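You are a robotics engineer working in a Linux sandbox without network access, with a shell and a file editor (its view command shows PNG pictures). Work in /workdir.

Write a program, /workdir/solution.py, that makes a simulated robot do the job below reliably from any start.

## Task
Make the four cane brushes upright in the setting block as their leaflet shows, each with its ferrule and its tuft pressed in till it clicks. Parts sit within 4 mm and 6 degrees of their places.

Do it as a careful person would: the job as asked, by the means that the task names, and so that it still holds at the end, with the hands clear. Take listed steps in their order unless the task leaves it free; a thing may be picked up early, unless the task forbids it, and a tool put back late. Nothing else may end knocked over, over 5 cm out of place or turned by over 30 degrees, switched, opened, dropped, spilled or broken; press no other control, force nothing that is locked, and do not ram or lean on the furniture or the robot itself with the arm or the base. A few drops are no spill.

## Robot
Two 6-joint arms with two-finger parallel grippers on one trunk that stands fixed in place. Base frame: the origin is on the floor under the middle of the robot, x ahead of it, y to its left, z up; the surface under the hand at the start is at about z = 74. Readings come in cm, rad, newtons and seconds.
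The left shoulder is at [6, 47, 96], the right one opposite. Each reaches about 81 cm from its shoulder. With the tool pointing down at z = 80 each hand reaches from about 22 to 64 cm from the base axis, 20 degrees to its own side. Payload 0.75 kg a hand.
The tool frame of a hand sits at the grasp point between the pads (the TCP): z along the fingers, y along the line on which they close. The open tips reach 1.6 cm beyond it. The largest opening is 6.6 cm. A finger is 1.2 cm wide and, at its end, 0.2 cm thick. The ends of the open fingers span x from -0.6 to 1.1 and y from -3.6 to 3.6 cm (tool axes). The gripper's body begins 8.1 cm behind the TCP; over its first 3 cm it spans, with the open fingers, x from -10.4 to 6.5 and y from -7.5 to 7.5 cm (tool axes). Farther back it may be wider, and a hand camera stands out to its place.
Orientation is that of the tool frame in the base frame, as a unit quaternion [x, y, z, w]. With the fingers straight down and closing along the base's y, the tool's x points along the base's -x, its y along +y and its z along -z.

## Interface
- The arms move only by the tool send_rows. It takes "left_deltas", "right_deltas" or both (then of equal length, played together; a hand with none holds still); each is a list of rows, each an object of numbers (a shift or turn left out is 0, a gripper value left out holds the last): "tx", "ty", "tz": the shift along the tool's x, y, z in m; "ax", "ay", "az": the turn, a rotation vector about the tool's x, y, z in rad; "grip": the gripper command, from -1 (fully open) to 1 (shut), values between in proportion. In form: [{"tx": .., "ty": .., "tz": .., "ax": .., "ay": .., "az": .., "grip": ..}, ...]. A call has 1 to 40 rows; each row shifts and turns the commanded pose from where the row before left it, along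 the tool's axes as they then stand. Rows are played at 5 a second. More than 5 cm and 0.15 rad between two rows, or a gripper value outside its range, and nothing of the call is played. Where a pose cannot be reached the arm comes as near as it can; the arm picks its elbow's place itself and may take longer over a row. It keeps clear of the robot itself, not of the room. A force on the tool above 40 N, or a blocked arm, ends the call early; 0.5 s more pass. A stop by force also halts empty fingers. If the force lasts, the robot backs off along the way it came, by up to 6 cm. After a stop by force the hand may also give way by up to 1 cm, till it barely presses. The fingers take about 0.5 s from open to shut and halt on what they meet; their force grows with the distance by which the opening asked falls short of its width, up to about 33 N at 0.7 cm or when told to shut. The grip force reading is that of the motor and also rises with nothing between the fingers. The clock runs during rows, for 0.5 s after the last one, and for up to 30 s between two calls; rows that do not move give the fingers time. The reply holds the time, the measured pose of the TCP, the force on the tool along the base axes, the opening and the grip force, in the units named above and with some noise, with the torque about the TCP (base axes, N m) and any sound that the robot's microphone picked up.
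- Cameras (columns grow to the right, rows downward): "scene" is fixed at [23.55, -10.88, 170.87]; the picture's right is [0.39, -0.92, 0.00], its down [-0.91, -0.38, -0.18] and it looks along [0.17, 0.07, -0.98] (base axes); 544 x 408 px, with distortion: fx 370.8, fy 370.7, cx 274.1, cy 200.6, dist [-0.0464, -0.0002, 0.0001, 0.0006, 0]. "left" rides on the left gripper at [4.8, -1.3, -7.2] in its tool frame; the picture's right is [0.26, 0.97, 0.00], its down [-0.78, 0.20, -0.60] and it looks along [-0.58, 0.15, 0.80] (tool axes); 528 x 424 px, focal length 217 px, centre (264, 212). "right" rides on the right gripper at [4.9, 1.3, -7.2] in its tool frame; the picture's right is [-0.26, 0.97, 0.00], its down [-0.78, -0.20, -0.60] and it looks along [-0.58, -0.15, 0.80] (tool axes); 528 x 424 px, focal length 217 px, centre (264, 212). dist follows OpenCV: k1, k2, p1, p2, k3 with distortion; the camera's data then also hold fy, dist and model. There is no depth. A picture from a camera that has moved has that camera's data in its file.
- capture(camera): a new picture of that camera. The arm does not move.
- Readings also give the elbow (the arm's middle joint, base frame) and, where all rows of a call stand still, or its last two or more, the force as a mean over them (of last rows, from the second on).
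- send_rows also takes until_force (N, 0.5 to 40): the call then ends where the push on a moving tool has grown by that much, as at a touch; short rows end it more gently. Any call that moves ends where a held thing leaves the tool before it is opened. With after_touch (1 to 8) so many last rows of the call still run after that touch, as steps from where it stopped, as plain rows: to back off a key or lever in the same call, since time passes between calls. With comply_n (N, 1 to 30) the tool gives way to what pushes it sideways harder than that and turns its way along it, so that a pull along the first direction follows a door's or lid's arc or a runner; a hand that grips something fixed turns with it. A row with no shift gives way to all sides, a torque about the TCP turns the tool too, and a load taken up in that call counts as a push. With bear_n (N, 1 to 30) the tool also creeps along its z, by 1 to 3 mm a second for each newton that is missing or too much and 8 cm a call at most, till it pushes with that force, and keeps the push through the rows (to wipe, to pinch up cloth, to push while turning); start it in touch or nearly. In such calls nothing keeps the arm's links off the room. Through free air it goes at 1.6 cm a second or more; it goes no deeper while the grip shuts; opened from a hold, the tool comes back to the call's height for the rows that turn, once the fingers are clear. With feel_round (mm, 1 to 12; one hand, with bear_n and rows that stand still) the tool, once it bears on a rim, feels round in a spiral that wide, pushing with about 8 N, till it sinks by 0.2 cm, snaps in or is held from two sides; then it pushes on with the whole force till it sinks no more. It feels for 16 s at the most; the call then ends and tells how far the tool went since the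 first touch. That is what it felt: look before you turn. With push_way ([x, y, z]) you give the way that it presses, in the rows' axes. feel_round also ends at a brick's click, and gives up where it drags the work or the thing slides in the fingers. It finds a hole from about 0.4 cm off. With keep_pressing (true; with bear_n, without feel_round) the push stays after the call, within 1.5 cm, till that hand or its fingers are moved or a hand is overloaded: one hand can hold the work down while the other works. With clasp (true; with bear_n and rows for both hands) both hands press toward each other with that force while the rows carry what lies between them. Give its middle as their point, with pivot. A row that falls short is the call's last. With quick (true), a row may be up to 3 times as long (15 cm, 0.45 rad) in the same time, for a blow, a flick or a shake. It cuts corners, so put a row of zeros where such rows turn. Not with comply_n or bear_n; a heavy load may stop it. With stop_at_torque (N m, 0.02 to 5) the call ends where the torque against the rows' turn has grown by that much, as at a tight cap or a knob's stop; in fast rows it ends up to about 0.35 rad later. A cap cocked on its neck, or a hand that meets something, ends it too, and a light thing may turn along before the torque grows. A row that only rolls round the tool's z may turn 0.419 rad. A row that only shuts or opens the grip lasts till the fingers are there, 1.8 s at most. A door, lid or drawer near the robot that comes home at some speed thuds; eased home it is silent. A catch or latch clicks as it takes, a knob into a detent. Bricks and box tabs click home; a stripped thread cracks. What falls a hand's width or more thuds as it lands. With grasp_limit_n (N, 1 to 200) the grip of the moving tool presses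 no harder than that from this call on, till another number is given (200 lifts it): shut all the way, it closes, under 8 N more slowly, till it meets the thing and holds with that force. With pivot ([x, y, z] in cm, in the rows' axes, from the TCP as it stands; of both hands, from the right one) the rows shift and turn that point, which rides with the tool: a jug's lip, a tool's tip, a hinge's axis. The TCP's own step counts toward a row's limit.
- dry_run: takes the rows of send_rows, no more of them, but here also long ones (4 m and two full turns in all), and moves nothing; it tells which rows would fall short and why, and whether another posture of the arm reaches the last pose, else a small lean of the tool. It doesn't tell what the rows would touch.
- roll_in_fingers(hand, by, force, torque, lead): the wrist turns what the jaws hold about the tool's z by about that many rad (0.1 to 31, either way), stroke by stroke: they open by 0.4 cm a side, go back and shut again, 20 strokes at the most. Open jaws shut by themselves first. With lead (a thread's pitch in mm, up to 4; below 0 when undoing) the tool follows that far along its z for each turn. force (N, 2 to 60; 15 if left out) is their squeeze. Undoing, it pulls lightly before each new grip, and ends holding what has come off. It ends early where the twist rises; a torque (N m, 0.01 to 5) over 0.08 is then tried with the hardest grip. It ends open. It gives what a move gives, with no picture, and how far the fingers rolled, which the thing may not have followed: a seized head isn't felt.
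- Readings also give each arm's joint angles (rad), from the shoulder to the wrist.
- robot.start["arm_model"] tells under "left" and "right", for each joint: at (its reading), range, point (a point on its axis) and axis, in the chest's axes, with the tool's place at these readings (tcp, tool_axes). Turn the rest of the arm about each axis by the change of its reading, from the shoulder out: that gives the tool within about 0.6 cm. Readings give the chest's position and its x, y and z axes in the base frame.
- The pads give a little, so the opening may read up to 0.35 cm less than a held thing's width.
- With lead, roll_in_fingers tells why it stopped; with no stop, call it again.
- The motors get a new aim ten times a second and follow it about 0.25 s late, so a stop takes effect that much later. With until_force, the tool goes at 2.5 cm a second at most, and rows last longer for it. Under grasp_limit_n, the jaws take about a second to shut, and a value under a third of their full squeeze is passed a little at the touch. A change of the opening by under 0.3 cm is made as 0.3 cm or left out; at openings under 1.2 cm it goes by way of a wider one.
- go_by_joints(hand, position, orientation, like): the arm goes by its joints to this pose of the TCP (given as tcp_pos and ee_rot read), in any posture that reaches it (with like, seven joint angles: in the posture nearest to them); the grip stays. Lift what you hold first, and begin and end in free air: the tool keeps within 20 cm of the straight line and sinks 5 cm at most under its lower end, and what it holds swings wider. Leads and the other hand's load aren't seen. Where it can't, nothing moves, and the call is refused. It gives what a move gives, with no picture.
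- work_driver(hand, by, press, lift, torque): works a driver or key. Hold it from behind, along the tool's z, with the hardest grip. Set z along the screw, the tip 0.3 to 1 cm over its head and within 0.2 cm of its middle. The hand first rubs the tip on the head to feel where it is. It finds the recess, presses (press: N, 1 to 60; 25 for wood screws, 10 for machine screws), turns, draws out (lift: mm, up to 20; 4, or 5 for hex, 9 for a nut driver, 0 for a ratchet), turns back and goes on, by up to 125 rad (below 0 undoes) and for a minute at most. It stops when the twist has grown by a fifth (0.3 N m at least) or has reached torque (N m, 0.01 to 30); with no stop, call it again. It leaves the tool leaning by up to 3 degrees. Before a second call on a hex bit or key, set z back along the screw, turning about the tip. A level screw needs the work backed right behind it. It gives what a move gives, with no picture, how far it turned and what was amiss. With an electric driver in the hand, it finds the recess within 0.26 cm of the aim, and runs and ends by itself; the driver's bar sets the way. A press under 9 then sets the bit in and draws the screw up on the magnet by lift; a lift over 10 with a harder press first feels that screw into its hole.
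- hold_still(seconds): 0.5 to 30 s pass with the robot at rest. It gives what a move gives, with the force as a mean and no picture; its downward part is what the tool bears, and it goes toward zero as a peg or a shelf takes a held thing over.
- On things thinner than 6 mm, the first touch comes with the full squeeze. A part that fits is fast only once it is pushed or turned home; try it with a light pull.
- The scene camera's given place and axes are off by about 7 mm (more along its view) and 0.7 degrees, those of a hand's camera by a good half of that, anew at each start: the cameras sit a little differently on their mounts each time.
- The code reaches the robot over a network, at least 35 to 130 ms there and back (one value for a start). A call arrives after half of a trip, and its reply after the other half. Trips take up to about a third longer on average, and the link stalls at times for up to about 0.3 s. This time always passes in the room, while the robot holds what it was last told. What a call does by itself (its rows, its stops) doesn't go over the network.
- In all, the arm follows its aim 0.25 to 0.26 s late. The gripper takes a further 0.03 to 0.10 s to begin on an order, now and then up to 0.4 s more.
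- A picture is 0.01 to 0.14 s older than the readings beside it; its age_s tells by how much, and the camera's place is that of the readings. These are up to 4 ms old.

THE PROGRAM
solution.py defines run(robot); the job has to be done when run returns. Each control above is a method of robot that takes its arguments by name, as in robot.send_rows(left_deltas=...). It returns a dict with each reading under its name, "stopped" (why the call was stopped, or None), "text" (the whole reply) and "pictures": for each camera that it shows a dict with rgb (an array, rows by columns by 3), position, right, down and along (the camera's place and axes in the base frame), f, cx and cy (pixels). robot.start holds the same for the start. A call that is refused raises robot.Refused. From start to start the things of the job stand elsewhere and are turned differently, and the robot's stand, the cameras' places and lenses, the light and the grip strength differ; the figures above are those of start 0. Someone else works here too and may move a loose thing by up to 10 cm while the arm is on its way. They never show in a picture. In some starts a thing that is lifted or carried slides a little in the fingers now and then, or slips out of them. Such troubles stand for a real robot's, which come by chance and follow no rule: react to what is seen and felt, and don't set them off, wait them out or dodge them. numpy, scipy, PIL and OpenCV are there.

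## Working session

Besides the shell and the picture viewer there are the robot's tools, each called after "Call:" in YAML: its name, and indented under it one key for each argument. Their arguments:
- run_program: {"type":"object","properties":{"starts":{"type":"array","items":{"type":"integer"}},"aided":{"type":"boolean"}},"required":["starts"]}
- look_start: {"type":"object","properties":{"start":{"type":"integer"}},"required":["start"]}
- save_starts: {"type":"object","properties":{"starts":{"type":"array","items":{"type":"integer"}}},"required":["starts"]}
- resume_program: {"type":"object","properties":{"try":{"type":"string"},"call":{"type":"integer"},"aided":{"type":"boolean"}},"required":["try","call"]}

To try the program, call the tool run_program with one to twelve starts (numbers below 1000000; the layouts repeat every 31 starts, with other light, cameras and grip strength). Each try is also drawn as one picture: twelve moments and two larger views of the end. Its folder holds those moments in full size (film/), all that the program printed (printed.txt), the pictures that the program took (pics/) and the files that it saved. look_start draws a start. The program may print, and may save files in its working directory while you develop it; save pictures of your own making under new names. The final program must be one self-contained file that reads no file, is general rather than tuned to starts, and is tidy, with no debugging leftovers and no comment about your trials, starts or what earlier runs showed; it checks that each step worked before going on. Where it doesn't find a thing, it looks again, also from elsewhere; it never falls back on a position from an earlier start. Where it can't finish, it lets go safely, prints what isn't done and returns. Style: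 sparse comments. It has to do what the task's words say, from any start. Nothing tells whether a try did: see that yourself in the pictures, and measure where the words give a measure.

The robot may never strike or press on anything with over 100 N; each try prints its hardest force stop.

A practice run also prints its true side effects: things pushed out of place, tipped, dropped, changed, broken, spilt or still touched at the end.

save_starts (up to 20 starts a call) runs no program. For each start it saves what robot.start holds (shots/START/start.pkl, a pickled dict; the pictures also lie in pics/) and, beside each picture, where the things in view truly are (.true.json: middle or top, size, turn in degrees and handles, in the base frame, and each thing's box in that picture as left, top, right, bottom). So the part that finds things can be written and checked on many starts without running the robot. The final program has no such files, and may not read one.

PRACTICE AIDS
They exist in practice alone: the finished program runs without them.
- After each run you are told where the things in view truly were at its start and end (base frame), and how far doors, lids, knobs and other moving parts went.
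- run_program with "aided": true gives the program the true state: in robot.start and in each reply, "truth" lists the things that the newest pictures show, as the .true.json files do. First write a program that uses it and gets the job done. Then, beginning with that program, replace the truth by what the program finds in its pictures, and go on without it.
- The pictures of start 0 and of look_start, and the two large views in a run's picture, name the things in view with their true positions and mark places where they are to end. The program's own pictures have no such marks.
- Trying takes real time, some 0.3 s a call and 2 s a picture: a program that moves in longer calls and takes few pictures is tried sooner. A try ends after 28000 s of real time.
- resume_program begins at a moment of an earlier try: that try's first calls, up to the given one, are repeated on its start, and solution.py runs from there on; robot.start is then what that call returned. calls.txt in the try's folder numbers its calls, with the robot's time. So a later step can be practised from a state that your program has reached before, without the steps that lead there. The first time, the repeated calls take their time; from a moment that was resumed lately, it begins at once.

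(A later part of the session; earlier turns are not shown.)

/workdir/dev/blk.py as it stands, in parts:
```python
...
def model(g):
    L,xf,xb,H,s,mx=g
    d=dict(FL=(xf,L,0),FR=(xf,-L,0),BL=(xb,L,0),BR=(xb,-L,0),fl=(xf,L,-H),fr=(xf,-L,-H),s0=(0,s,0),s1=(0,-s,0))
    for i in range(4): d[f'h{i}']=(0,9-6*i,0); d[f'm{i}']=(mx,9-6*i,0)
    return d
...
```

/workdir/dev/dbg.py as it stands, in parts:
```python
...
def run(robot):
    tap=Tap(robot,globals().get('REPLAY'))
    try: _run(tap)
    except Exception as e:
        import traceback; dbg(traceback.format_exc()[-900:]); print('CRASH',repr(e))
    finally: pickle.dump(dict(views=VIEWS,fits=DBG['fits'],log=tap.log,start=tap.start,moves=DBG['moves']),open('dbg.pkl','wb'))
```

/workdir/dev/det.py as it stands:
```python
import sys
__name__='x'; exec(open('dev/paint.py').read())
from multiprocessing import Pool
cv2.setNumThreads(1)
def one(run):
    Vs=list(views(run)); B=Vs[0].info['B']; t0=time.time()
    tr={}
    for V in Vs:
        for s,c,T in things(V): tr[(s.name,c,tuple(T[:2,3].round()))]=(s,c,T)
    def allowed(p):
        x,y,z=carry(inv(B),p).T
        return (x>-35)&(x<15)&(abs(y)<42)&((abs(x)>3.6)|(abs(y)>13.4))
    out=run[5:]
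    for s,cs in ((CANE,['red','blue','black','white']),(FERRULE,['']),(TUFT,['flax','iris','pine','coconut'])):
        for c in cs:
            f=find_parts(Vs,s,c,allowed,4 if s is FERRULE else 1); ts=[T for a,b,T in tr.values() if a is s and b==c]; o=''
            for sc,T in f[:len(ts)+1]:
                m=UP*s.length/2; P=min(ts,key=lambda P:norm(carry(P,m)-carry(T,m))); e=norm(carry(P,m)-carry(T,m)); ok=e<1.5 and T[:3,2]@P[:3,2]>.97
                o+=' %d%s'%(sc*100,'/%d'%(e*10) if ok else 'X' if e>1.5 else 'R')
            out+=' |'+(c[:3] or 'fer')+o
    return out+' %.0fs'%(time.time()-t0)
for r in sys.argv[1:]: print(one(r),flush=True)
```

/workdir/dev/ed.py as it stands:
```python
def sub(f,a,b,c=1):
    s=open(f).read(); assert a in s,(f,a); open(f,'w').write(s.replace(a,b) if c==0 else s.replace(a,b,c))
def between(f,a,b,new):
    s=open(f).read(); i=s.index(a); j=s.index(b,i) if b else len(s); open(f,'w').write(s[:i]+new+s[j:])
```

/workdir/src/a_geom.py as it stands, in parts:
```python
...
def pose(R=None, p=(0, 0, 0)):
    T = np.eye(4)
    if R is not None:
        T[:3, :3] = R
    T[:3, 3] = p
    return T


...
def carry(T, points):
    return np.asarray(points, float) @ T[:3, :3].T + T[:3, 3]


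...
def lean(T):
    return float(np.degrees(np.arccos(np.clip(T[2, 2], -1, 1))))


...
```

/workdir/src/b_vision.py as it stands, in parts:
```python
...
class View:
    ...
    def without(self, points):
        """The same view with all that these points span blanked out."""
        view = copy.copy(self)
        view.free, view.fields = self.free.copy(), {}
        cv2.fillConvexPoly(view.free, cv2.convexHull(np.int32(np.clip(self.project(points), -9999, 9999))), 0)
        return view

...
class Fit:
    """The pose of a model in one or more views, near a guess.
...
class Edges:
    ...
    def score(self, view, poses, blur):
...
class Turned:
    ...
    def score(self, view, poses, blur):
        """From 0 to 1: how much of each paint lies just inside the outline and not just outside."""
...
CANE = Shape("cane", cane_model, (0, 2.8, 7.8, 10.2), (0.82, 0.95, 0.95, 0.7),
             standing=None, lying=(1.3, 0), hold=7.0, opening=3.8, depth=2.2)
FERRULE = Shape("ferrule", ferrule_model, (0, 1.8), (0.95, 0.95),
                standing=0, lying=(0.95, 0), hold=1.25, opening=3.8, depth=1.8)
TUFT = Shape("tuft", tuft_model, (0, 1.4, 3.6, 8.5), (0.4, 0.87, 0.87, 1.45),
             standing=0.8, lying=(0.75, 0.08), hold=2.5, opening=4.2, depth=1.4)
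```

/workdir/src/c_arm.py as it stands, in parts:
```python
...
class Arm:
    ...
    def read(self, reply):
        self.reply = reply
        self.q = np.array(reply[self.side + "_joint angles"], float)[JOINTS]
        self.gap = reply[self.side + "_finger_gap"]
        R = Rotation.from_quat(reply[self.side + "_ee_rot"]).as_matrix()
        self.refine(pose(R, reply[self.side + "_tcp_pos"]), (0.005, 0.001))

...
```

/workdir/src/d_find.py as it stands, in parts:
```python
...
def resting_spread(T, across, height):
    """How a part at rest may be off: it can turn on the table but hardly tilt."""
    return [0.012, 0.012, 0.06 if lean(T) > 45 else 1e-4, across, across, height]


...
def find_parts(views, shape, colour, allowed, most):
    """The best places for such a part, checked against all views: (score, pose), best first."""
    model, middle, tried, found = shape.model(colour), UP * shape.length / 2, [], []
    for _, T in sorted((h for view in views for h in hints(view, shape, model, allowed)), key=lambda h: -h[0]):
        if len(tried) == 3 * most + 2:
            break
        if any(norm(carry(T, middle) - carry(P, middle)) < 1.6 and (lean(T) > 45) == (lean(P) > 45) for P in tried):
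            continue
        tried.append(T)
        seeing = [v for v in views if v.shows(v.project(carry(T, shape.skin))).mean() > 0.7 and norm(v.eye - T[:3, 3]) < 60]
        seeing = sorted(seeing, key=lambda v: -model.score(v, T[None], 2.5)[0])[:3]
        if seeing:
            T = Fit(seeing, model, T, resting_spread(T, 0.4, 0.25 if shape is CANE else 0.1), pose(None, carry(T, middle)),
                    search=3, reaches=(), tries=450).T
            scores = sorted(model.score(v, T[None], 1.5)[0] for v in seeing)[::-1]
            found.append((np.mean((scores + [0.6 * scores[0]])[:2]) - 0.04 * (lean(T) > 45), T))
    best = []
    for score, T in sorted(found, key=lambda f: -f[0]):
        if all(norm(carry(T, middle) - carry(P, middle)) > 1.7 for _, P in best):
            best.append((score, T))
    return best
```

```bash
cd /workdir; python3 - <<'E'
exec(open('dev/ed.py').read())
f='src/d_find.py'
between(f,"        seeing = sorted(seeing, key","    best = []",'''        if seeing:
            seeing.sort(key=lambda v: -model.score(v, T[None], 2.5)[0])
            T = Fit(seeing[:3], model, T, resting_spread(T, 0.4, 0.25 if shape is CANE else 0.1),
                    about=pose(None, carry(T, middle)), search=3, reaches=(), tries=450).T
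            scores = sorted((model.score(v, T[None], 1.5)[0] for v in seeing), reverse=True)
            scores = (scores + [0.5 * scores[0]])[:max(2, len(scores) * 3 // 4)]
            found.append((np.mean(scores) - 0.04 * (lean(T) > 45), T))
''')
sub('dev/det.py',"            out+=' |'","            if s is not FERRULE: masks.append(carry(f[0][1],s.skin))\n            out+=' |'")
sub('dev/det.py',"(FERRULE,['']),(TUFT,['flax','iris','pine','coconut'])):\n","(TUFT,['flax','iris','pine','coconut']),(FERRULE,[''])):\n        for m in masks: Vs=[v.without(m) for v in Vs]\n")
sub('dev/det.py',"out=run[5:]","out=run[5:]; masks=[]")
E
python3 dev/det.py runs/01[67]*; python3 dev/show.py 017_start18 8 11 14 17 20 23 26 29 -c 4 -s .75 -n
```

```text
016_start19 |red 69/4 51X |blu 66/6 52X |bla 71/1 50X |whi 71/0 46X |fla 74/2 40X |iri 80/2 50X |pin 78/2 43X |coc 78/3 48X |fer 94/1 87/2 86/2 83/1 5s
016_start7 |red 79/2 59X |blu 70/3 60X |bla 78/1 60X |whi 84/1 55X |fla 74/2 47X |iri 64/1 37X |pin 79/1 35X |coc 71/2 46X |fer 94/2 93/1 91/2 90/3 5s
017_start18 |red 62/1 42X |blu 59/2 42X |bla 51/4 43X |whi 61/1 41X |fla 71/4 40X |iri 71/3 43X |pin 78/2 39X |coc 71/1 34X |fer 89/2 78/3 70R 70/2 5s
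017_start26 |red 81/1 60X |blu 83/0 61X |bla 78/0 61X |whi 84/1 59X |fla 65/0 41X |iri 72/3 50X |pin 82/2 39X |coc 63/2 52X |fer 89/2 88/2 88/3 83/1 8X 5s
017_start3 |red 75/1 61X |blu 83/0 62X |bla 68/2 62X |whi 83/1 58X |fla 61/1 50X |iri 79/2 52X |pin 62/3 48X |coc 71/1 43X |fer 93/2 87/2 87/2 79/2 21X 5s
017_start9 |red 76/1 55X |blu 63/2 56X |bla 68/2 56X |whi 80/0 52X |fla 78/1 46X |iri 77/2 37X |pin 77/2 46X |coc 79/3 45X |fer 93/2 90/1 88/2 75/4 31X 6s
```

View /workdir/v/m.png

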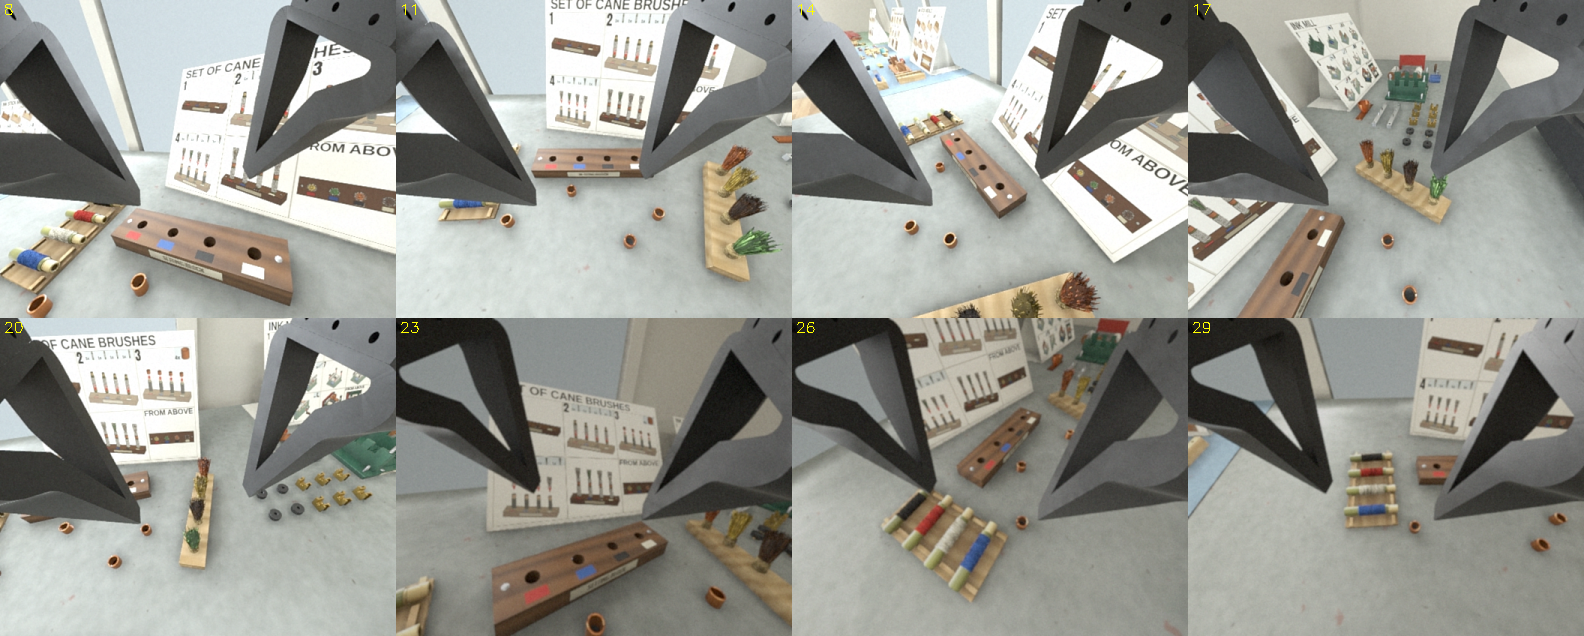

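```bash
cd /workdir && ls . src dev && cat build.sh && cat src/a_geom.py src/b_vision.py
```

```text
.:
__pycache__
build.sh
dev
old
pics
runs
shots
solution.py
src
start0
v

dev:
aided.py
base0.py
blk.py
blk2.py
cal.pkl
cal.py
cal2.py
collect.py
conv007.py
core1.py
dbg.py
det.py
ed.py
exp1.py
exp2.py
exp3.py
fing.py
fing2.py
geo.py
kin.py
lags.py
leaf.py
lib.py
mont.py
mount.pkl
mount.py
multi.py
offline.py
paint.py
prof.py
quant.py
rect.py
show.py
vis0.py

src:
a_geom.py
b_vision.py
c_arm.py
d_find.py
e_plan.py
f_job.py
#!/bin/bash
cd /workdir; cat src/*.py "$@" dev/dbg.py > solution.py; python3 -m py_compile solution.py
import copy
import functools
import itertools

import cv2
import numpy as np
from scipy.spatial import cKDTree
from scipy.spatial.transform import Rotation

# Lengths are in cm. Poses are 4 x 4 matrices. A part's axis points from its foot to its top.
UP = np.array([0.0, 0.0, 1.0])
TABLE = 74.0
BLOCK_TOP = TABLE + 2.8
HOLES = (9.0, 3.0, -3.0, -9.0)


class Trouble(Exception):
    """A step did not work out."""


def unit(v):
    v = np.asarray(v, float)
    return v / (np.linalg.norm(v, axis=-1, keepdims=True) + 1e-12)


def norm(v):
    return float(np.linalg.norm(v))


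def rot(v):
    return cv2.Rodrigues(np.asarray(v, float))[0]


def rotvec(R):
    return Rotation.from_matrix(R[:3, :3]).as_rotvec()


def pose(R=None, p=(0, 0, 0)):
    T = np.eye(4)
    if R is not None:
        T[:3, :3] = R
    T[:3, 3] = p
    return T


def inv(T):
    return pose(T[:3, :3].T, -T[:3, :3].T @ T[:3, 3])


def carry(T, points):
    return np.asarray(points, float) @ T[:3, :3].T + T[:3, 3]


def shifted(T, d):
    return pose(T[:3, :3], T[:3, 3] + d)


def heading(yaw):
    return np.array([np.cos(np.radians(yaw)), np.sin(np.radians(yaw)), 0.0])


def bearing(v):
    return float(np.degrees(np.arctan2(v[1], v[0])))


def pointing(yaw, pitch):
    """Tool axes with level jaws, the fingers tipped by pitch from straight down toward yaw."""
    return rot(UP * np.radians(yaw)) @ rot([0, -np.radians(pitch), 0]) @ np.diag([-1.0, 1.0, -1.0])


def turn_onto(a, b):
    n = np.cross(a, b)
    return rot(unit(n) * np.arctan2(norm(n), a @ b))


def upright(foot, axis=UP):
    return pose(turn_onto(UP, unit(axis)), foot)


def lean(T):
    return float(np.degrees(np.arccos(np.clip(T[2, 2], -1, 1))))


def placing(R, point, at):
    """The tool pose with axes R that has this point of the tool at the given place."""
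    return pose(R, at - R @ point)


# ---------------------------------------------------------------- pictures

def camera_pose(picture):
    axes = np.array([picture["right"], picture["down"], picture["along"]], float).T
    return pose(Rotation.from_matrix(axes).as_matrix(), picture["position"])


def sample(image, uv):
    uv = np.asarray(uv, np.float32)
    flat = uv.reshape(-1, 2)
    rows = np.pad(flat, ((0, -len(flat) % 512), (0, 0))).reshape(-1, 512, 2)
    out = cv2.remap(image, rows, None, cv2.INTER_LINEAR)
    return out.reshape(-1, *image.shape[2:])[:len(flat)].reshape(uv.shape[:-1] + image.shape[2:])


def likeness(tones, paints):
    """From 0 to 1: how well each tone fits its paint."""
    z = (tones - paints[..., :3]) / paints[..., 3:]
    return 1 / (1 + ((z * z).sum(-1) / 8) ** 2)


class View:
    """A picture with the pose T of its camera in the room; grey is the table's colour for that camera."""

    def __init__(self, picture, T=None, grey=150):
        self.T = camera_pose(picture) if T is None else T
        self.f = np.array([picture["f"], picture.get("fy", picture["f"])], np.float32)
        self.centre = np.array([picture["cx"], picture["cy"]], np.float32)
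        self.k1 = float(picture["dist"][0]) if "dist" in picture else 0.0
        self.image = cv2.GaussianBlur(np.asarray(picture["rgb"], np.float32), (0, 0), 0.6) * np.float32(150 / grey)
        r, g, b = np.log((self.image + 15) / 165).transpose(2, 0, 1)
        self.tones = np.dstack([(r + g + b) / 3, r - g, (r + g) / 2 - b])
        self.free = np.pad(np.ones(np.subtract(self.image.shape[:2], 8), np.float32), 4)
        self.fields = {}

    @property
    def eye(self):
        return self.T[:3, 3]

    def project(self, points):
        points = carry(inv(self.T), points)
        xy = points[..., :2] / np.maximum(points[..., 2:], 0.01)
        if self.k1:
            xy = xy * (1 + self.k1 * np.minimum((xy * xy).sum(-1, keepdims=True), 2))
        return self.centre + self.f * xy

    def on_level(self, uv, z):
        """Where the rays through these pixels meet the height z."""
        rays = np.c_[(uv - self.centre) / self.f, np.ones(len(uv))] @ self.T[:3, :3].T
        return self.eye + rays * (z - self.eye[2]) / np.minimum(rays[:, 2:], -1e-3)

    def hide_fingers(self, tool, gap):
        for corners in finger_corners(gap):
            uv = self.project(carry(tool, corners))
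            far = [uv[2] + 600 * unit(uv[3] - uv[2]), uv[1] + 600 * unit(uv[0] - uv[1])]
            cv2.fillPoly(self.free, [np.int32(np.round([uv[1], uv[2], *far]))], 0)

    def without(self, points):
        """The same view with all that these points span blanked out."""
        view = copy.copy(self)
        view.free, view.fields = self.free.copy(), {}
        cv2.fillConvexPoly(view.free, cv2.convexHull(np.int32(np.clip(self.project(points), -9999, 9999))), 0)
        return view

    def shows(self, uv):
        return sample(self.free, uv) > 0.99

    def field(self, blur):
        """Edge directions as doubled angles, with their contrast levelled."""
        if not self.fields:
            g = np.log(self.image + 12)
            gx, gy = cv2.Sobel(g, -1, 1, 0) / 8, cv2.Sobel(g, -1, 0, 1) / 8
            a, b, c = (gx * gx).sum(2), (gy * gy).sum(2), (gx * gy).sum(2)
            level = a + b + 0.002 + 0.5 * cv2.GaussianBlur(a + b, (0, 0), 2.5)
            clear = cv2.erode(self.free, np.ones((5, 5), np.uint8))
            self.fields[0] = np.dstack([a - b, 2 * c]) * (clear / level)[..., None]
        if blur not in self.fields:
            self.fields[blur] = cv2.GaussianBlur(self.fields[0], (0, 0), blur) * np.float32(np.hypot(1, blur / 1.2))
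        return self.fields[blur]

    def edges(self, uv, normals, reach, paints):
        """How far the nearest strong edge lies along each normal, and the trust in it.

        With paints, an edge counts only if it has that paint behind it and another in front.
        """
        t = np.arange(-reach - 3, reach + 3.01, 0.5)
        across = uv[:, None] + normals[:, None] * t[:, None]
        profile = sample(self.image, across)
        g = np.linalg.norm(profile[:, 6:-4] - profile[:, 4:-6], axis=2)
        t = t[5:-5]
        trust = np.clip((g - 2.5) / 6, 0, 1) * self.shows(across[:, 3:-7])
        trust[:, 1:-1] *= (g[:, 1:-1] >= g[:, :-2]) & (g[:, 1:-1] > g[:, 2:])
        trust[:, [0, -1]] = 0
        if paints is None:
            trust *= self.shows(across[:, 10:])
        else:
            like = likeness(sample(self.tones, across), paints[:, None])
            trust *= np.clip(2.5 * (like[:, :-10] - 0.7 * like[:, 10:]), 0, 1)
        i = np.clip((g * trust * np.exp(-0.5 * (t / reach) ** 2)).argmax(1), 1, len(t) - 2)
        k = np.arange(len(i))
        a, b, c = g[k, i - 1], g[k, i], g[k, i + 1]
        return t[i] + 0.25 * np.clip((a - c) / np.minimum(a - 2 * b + c, -1e-6), -1, 1), trust[k, i]


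def anneal(score, count):
    """Random search, coarse to fine, for the best of six parameters that are each known to within 1."""
    rng = np.random.default_rng(0)
    X = rng.normal(size=(count, 6))
    X[0] = 0
    for blur, step in ((1, 0.3), (1, 0.2), (0.5, 0.12), (0.5, 0.08), (0.25, 0.04), (0.25, 0.02), (0.25, 0)):
        value = score(X, blur) - 0.002 * (X * X).sum(1)
        best = X[np.argsort(-value)[:30]]
        X = np.vstack([best, best[rng.integers(30, size=count // 3)] + step * rng.normal(size=(count // 3, 6))])
    return best[0]


class Fit:
    """The pose of a model in one or more views, near a guess.

    spread holds the guess's uncertainty as turns (rad) and shifts along the axes of the frame about;
    search is the coarseness in pixels of a first random search. Gives T, count (the outline's points
    that lie on edges), support (their share of those in sight) and information.
    """

    def __init__(self, views, model, guess, spread, about=None, search=None, reaches=(4, 3, 2, 2), tries=2400):
        about = guess if about is None else about
        spread = np.asarray(spread, float)
        local = inv(about) @ guess

        def moved(X):
            steps = np.tile(np.eye(4), (len(X), 1, 1))
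            steps[:, :3, :3] = Rotation.from_rotvec(X[:, :3] * spread[:3]).as_matrix()
            steps[:, :3, 3] = X[:, 3:] * spread[3:]
            return about @ steps @ local

        x = np.zeros(6)
        if search:
            x = anneal(lambda X, blur: sum(model.score(view, moved(X), max(1.0, blur * search)) for view in views), tries)
        self.T = moved(x[None])[0]
        for reach in reaches:
            poses = moved(x + 1e-3 * np.eye(7, 6, -1))
            rows, self.traces = [], []
            for view in views:
                outlines = [model.outline(carry(inv(T), view.eye), carry(inv(guess), view.eye)) for T in poses]
                uv, *nudged = (view.project(carry(T, o[0])) for T, o in zip(poses, outlines))
                points, tangents, paints = outlines[0]
                normals = unit(view.project(carry(poses[0], points + 1e-3 * tangents)) - uv)[:, ::-1] * [1, -1]
                J = ((np.array(nudged) - uv) * normals).sum(2).T / 1e-3
                rows.append(np.c_[J, np.array(view.edges(uv, normals, reach, paints)).T, view.shows(uv - normals)])
                self.traces.append(uv)
            rows = np.vstack(rows)
            J, (offset, trust, in_sight) = rows[:, :6], rows[:, 6:].T
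            step = np.zeros(6)
            for _ in range(8):
                weight = trust / (1 + ((offset - J @ step) / (0.35 * reach)) ** 2) ** 2
                H = J.T @ (J * weight[:, None])
                step = np.linalg.solve(4 * H + np.eye(6), 4 * J.T @ (weight * offset) - x)
            x = x + step
            self.T, self.x, self.weight = moved(x[None])[0], x, weight
            self.count = float(weight.sum())
            self.support = self.count / max(in_sight.sum(), 1)
            self.information = H / np.outer(spread, spread)


# ---------------------------------------------------------------- what things look like

def line(a, b, n):
    a, b = np.asarray(a, float), np.asarray(b, float)
    return a + ((np.arange(n) + 0.5) / n)[:, None] * (b - a), np.tile(unit(b - a), (n, 1))


def loop(corners, counts):
    return [line(corners[i], corners[(i + 1) % 4], counts[i % 2]) for i in range(4)]


def level_box(x0, x1, y0, y1, z, counts):
    return loop([(x0, y1, z), (x0, y0, z), (x1, y0, z), (x1, y1, z)], counts)


class Edges:
    """A thing known by sharp edges that are fixed on it."""

    def __init__(self, pieces):
        self.points, self.tangents = (np.vstack(column) for column in zip(*pieces))

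    def outline(self, eye, judge):
        return self.points, self.tangents, None

    def score(self, view, poses, blur):
        points, tangents = (a[::1 + len(a) // 160] for a in (self.points, self.tangents))
        uv, on = (view.project(p @ poses[:, :3, :3].transpose(0, 2, 1) + poses[:, None, :3, 3])
                  for p in (points, points + 0.02 * tangents))
        F, dx, dy = sample(view.field(blur), uv), *(on - uv).transpose(2, 0, 1)
        agree = (F[..., 0] * (dy * dy - dx * dx) - 2 * F[..., 1] * dx * dy) / (dx * dx + dy * dy + 1e-12)
        return np.clip(agree, -0.3, 0.9).mean(-1)


def block_edges():
    pieces = level_box(-3.2, 3.2, -13, 13, 0, (40, 12))
    spokes = np.array([heading(a) for a in np.arange(16) * 22.5])
    for y in HOLES:
        pieces.append((spokes * 0.865 + [0, y, 0], np.cross(UP, spokes)))
        pieces += level_box(-2.81, -1.59, y - 1.21, y + 1.21, 0.03, (6, 4))
    pieces += loop([(-3.23, 5.5, -0.62), (-3.23, -5.5, -0.62), (-3.23, -5.5, -2.17), (-3.23, 5.5, -2.17)], (14, 3))
    pieces.append(line((-3.2, 13, -2.78), (-3.2, -13, -2.78), 16))
    return Edges(pieces)


BLOCK = block_edges()
FINGER_EDGE = np.array([(-1.96, 0.523, -3.77), (-0.07, 0.011, 1.56), (0.92, 0.059, 1.68), (1.49, 1.406, -1.27)])


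def finger_corners(gap):
    return [(FINGER_EDGE + [0, gap / 2, 0]) * [1, side, 1] for side in (1, -1)]


def finger_edges(gap):
    return Edges([line(c[i], c[i + 1], n) for c in finger_corners(gap) for i, n in enumerate((30, 5, 24))])


@functools.lru_cache(None)
def hand_points(gap):
    """Points all over the fingers, the gripper's body and the wrist, in the tool's frame."""
    def slab(xs, ys, z, step):
        grid = [np.linspace(a, b, int(abs(b - a) / step) + 2) for a, b in (xs, ys)]
        return np.array([(x, y, z) for x in grid[0] for y in grid[1]])
    finger = np.vstack([slab((-0.07 - 0.355 * d, 0.92 + 0.2 * d), (gap / 2 + 0.09 * d, gap / 2 + 0.2 + 0.42 * d), 1.65 - d, 1)
                        for d in (0, 0.7, 1.5, 2.5, 3.5, 5, 6.5, 8, 9.7)])
    body = [slab((-10.4, 6.5), (-7.5, 7.5), z, 1.5) for z in (-8.1, -11.1)]
    wrist = [slab((-5, 6.5), (-5, 5), z, 2) for z in (-14, -17, -20, -23)]
    return np.vstack([finger, finger * [1, -1, 1], *body, *wrist])


# Brightness, redness and yellowness as logarithms relative to the table, then the spread of each.
PAINTS = {
    "copper": (-0.72, 0.47, 0.66, 0.35, 0.07, 0.14),
    "green": (-0.25, 0.02, 0.40, 0.30, 0.03, 0.09),
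    "pale": (0.0, 0.12, 0.34, 0.25, 0.03, 0.07),
    "red": (-0.8, 1.0, 0.58, 0.30, 0.16, 0.12),
    "blue": (-0.62, -0.33, -0.69, 0.30, 0.10, 0.15),
    "black": (-1.28, 0.03, 0.02, 0.20, 0.04, 0.06),
    "white": (0.0, 0.04, 0.12, 0.20, 0.025, 0.04),
    "collar": (-0.48, 0.18, 0.44, 0.20, 0.03, 0.06),
    "flax": (-0.75, 0.2, 0.75, 0.28, 0.04, 0.14),
    "iris": (-0.95, -0.2, 0.32, 0.35, 0.07, 0.10),
    "pine": (-0.95, 0.54, 0.73, 0.28, 0.09, 0.13),
    "coconut": (-1.28, 0.22, 0.28, 0.22, 0.06, 0.10),
}


class Turned:
    """A round thing, known by its painted bands (s0, r0, s1, r1, paint, points) from foot to top.

    rims are the ends that show: (s, outward, r, rounding, paint, points).
    """

    def __init__(self, bands, rims):
        self.bands, self.rims = bands, rims
        rows = [(s0 + (s1 - s0) * k, r0 + (r1 - r0) * k, *PAINTS[paint])
                for s0, r0, s1, r1, paint, n in bands for k in (np.arange(n // 3 + 1) + 0.5) / (n // 3 + 1)]
        self.rungs = np.array(rows)

    def outline(self, eye, judge):
        """Points, tangents (clockwise) and paints of the outline; the eye called judge decides which arcs show."""
        d = max(np.hypot(eye[0], eye[1]), 1e-3)
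        e = np.array([eye[0], eye[1], 0]) / d
        f = np.array([-e[1], e[0], 0])
        pieces = []
        for s0, r0, s1, r1, paint, n in self.bands:
            w = np.arccos(np.clip((r0 + (r1 - r0) / (s1 - s0) * (eye[2] - s0)) / d, -1, 1))
            for side in (1, -1):
                u = e * np.cos(w) + side * f * np.sin(w)
                points, tangents = line(UP * s0 + u * r0, UP * s1 + u * r1, n)
                pieces.append((points, -side * tangents, np.tile(PAINTS[paint], (n, 1))))
        for s, outward, r, rounding, paint, n in self.rims:
            s -= outward * rounding
            t = ((np.arange(n)[:, None] + 0.5) / n * 2 - 1) * 1.3 + np.pi * (outward * (judge[2] - s) > 0)
            points = UP * s + (r - rounding) * (e * np.cos(t) + f * np.sin(t))
            tangents = outward * np.sign(np.cos(t)) * (f * np.cos(t) - e * np.sin(t))
            points += rounding * unit(np.cross(tangents, points - eye))
            pieces.append((points, tangents, np.tile(PAINTS[paint], (n, 1))))
        return [np.vstack(column) for column in zip(*pieces)]

    def score(self, view, poses, blur):
        """From 0 to 1: how much of each paint lies just inside the outline and not just outside."""
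        feet, axes = poses[:, None, :3, 3], poses[:, None, :3, 2]
        s, r, paints = self.rungs[:, :1], self.rungs[:, 1:2], self.rungs[:, 2:]
        rays = feet + axes * s.mean() - view.eye
        margin = (0.7 + 1.3 * blur) * np.linalg.norm(rays, axis=2, keepdims=True) / view.f[0]
        rays = unit(rays)
        sideways = unit(np.cross(axes, rays))
        front, upward, along = np.cross(axes, sideways), np.cross(rays, sideways), (axes * rays).sum(2, keepdims=True)
        inset = np.maximum(r - margin, 0.3 * r)
        inner = [feet + axes * s + side * sideways * inset + front * np.sqrt(r * r - inset ** 2) for side in (1, -1)]
        outer = [feet + axes * s + side * sideways * (r + margin) for side in (1, -1)]
        paints = [paints, paints]
        for at, outward, radius, _, paint, _ in self.rims:
            rim = feet + axes * at + outward * upward * radius * np.abs(along)
            cap = 2 * radius * np.maximum(-outward * along, 0) * (radius > 0.5)
            inner += [rim - outward * upward * (np.minimum(margin, 0.5) + cap)] * 2
            outer += [rim + outward * upward * margin] * 2
            paints += [np.array([PAINTS[paint]])] * 2
        paints = np.vstack(paints)
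        inner, outer = (view.project(np.concatenate(points, 1)) for points in (inner, outer))
        seen = view.shows(inner)
        inner, outer = (likeness(sample(view.tones, uv), paints) for uv in (inner, outer))
        return np.where(seen, inner - 0.7 * outer, 0.2).mean(1)


def cane_model(colour, capped=False):
    bands = [(0.3, 0.82, 2.7, 0.82, "green", 14), (3.0, 0.95, 7.6, 0.95, colour, 10), (7.95, 0.82, 8.35, 0.82, "green", 2)]
    if capped:
        return Turned(bands + [(8.6, 0.95, 10.05, 0.95, "copper", 12)], [(10.22, 1, 0.95, 0.09, "copper", 10)])
    return Turned(bands + [(8.75, 0.7, 10.0, 0.7, "pale", 10)],
                  [(0, -1, 0.82, 0.2, "green", 10), (10.2, 1, 0.7, 0.1, "pale", 8)])


def ferrule_model(colour):
    return Turned([(0.15, 0.95, 1.65, 0.95, "copper", 12)],
                  [(0, -1, 0.95, 0.09, "copper", 12), (1.8, 1, 0.95, 0.09, "copper", 8)])


def tuft_model(colour, stem=False):
    bands = [(1.6, 0.86, 3.3, 0.86, "collar", 8), (3.8, 0.78, 7.0, 1.28, colour, 16)]
    rims = [(1.4, -1, 0.86, 0.2, "collar", 8), (3.45, -1, 0.72, 0, colour, 10)]
    if stem:
        return Turned([(0.2, 0.38, 1.3, 0.38, "pale", 10)] + bands, rims + [(0, -1, 0.38, 0.1, "pale", 5)])
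    return Turned(bands, rims)


class Shape:
    """A kind of part: its looks, its radii along its length, how it may rest and how it is taken and put in."""

    def __init__(self, name, model, stations, radii, standing, lying, hold, opening, depth):
        self.name, self.model, self.stations, self.radii = name, model, stations, radii
        self.length, self.hold, self.opening, self.depth = stations[-1], hold, opening, depth
        self.stances = [upright(UP * (TABLE + standing))] if standing is not None else []
        self.stances += [upright(UP * (TABLE + lying[0]), heading(yaw) + UP * lying[1]) for yaw in range(0, 360, 10)]
        self.skin = np.array([UP * s + heading(a) * self.radius(s)
                              for s in np.linspace(0, self.length, 8) for a in range(0, 360, 45)])

    def radius(self, s):
        return np.interp(s, self.stations, self.radii)


CANE = Shape("cane", cane_model, (0, 2.8, 7.8, 10.2), (0.82, 0.95, 0.95, 0.7),
             standing=None, lying=(1.3, 0), hold=7.0, opening=3.8, depth=2.2)
FERRULE = Shape("ferrule", ferrule_model, (0, 1.8), (0.95, 0.95),
                standing=0, lying=(0.95, 0), hold=1.25, opening=3.8, depth=1.8)
TUFT = Shape("tuft", tuft_model, (0, 1.4, 3.6, 8.5), (0.4, 0.87, 0.87, 1.45),
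             standing=0.8, lying=(0.75, 0.08), hold=2.5, opening=4.2, depth=1.4)
```

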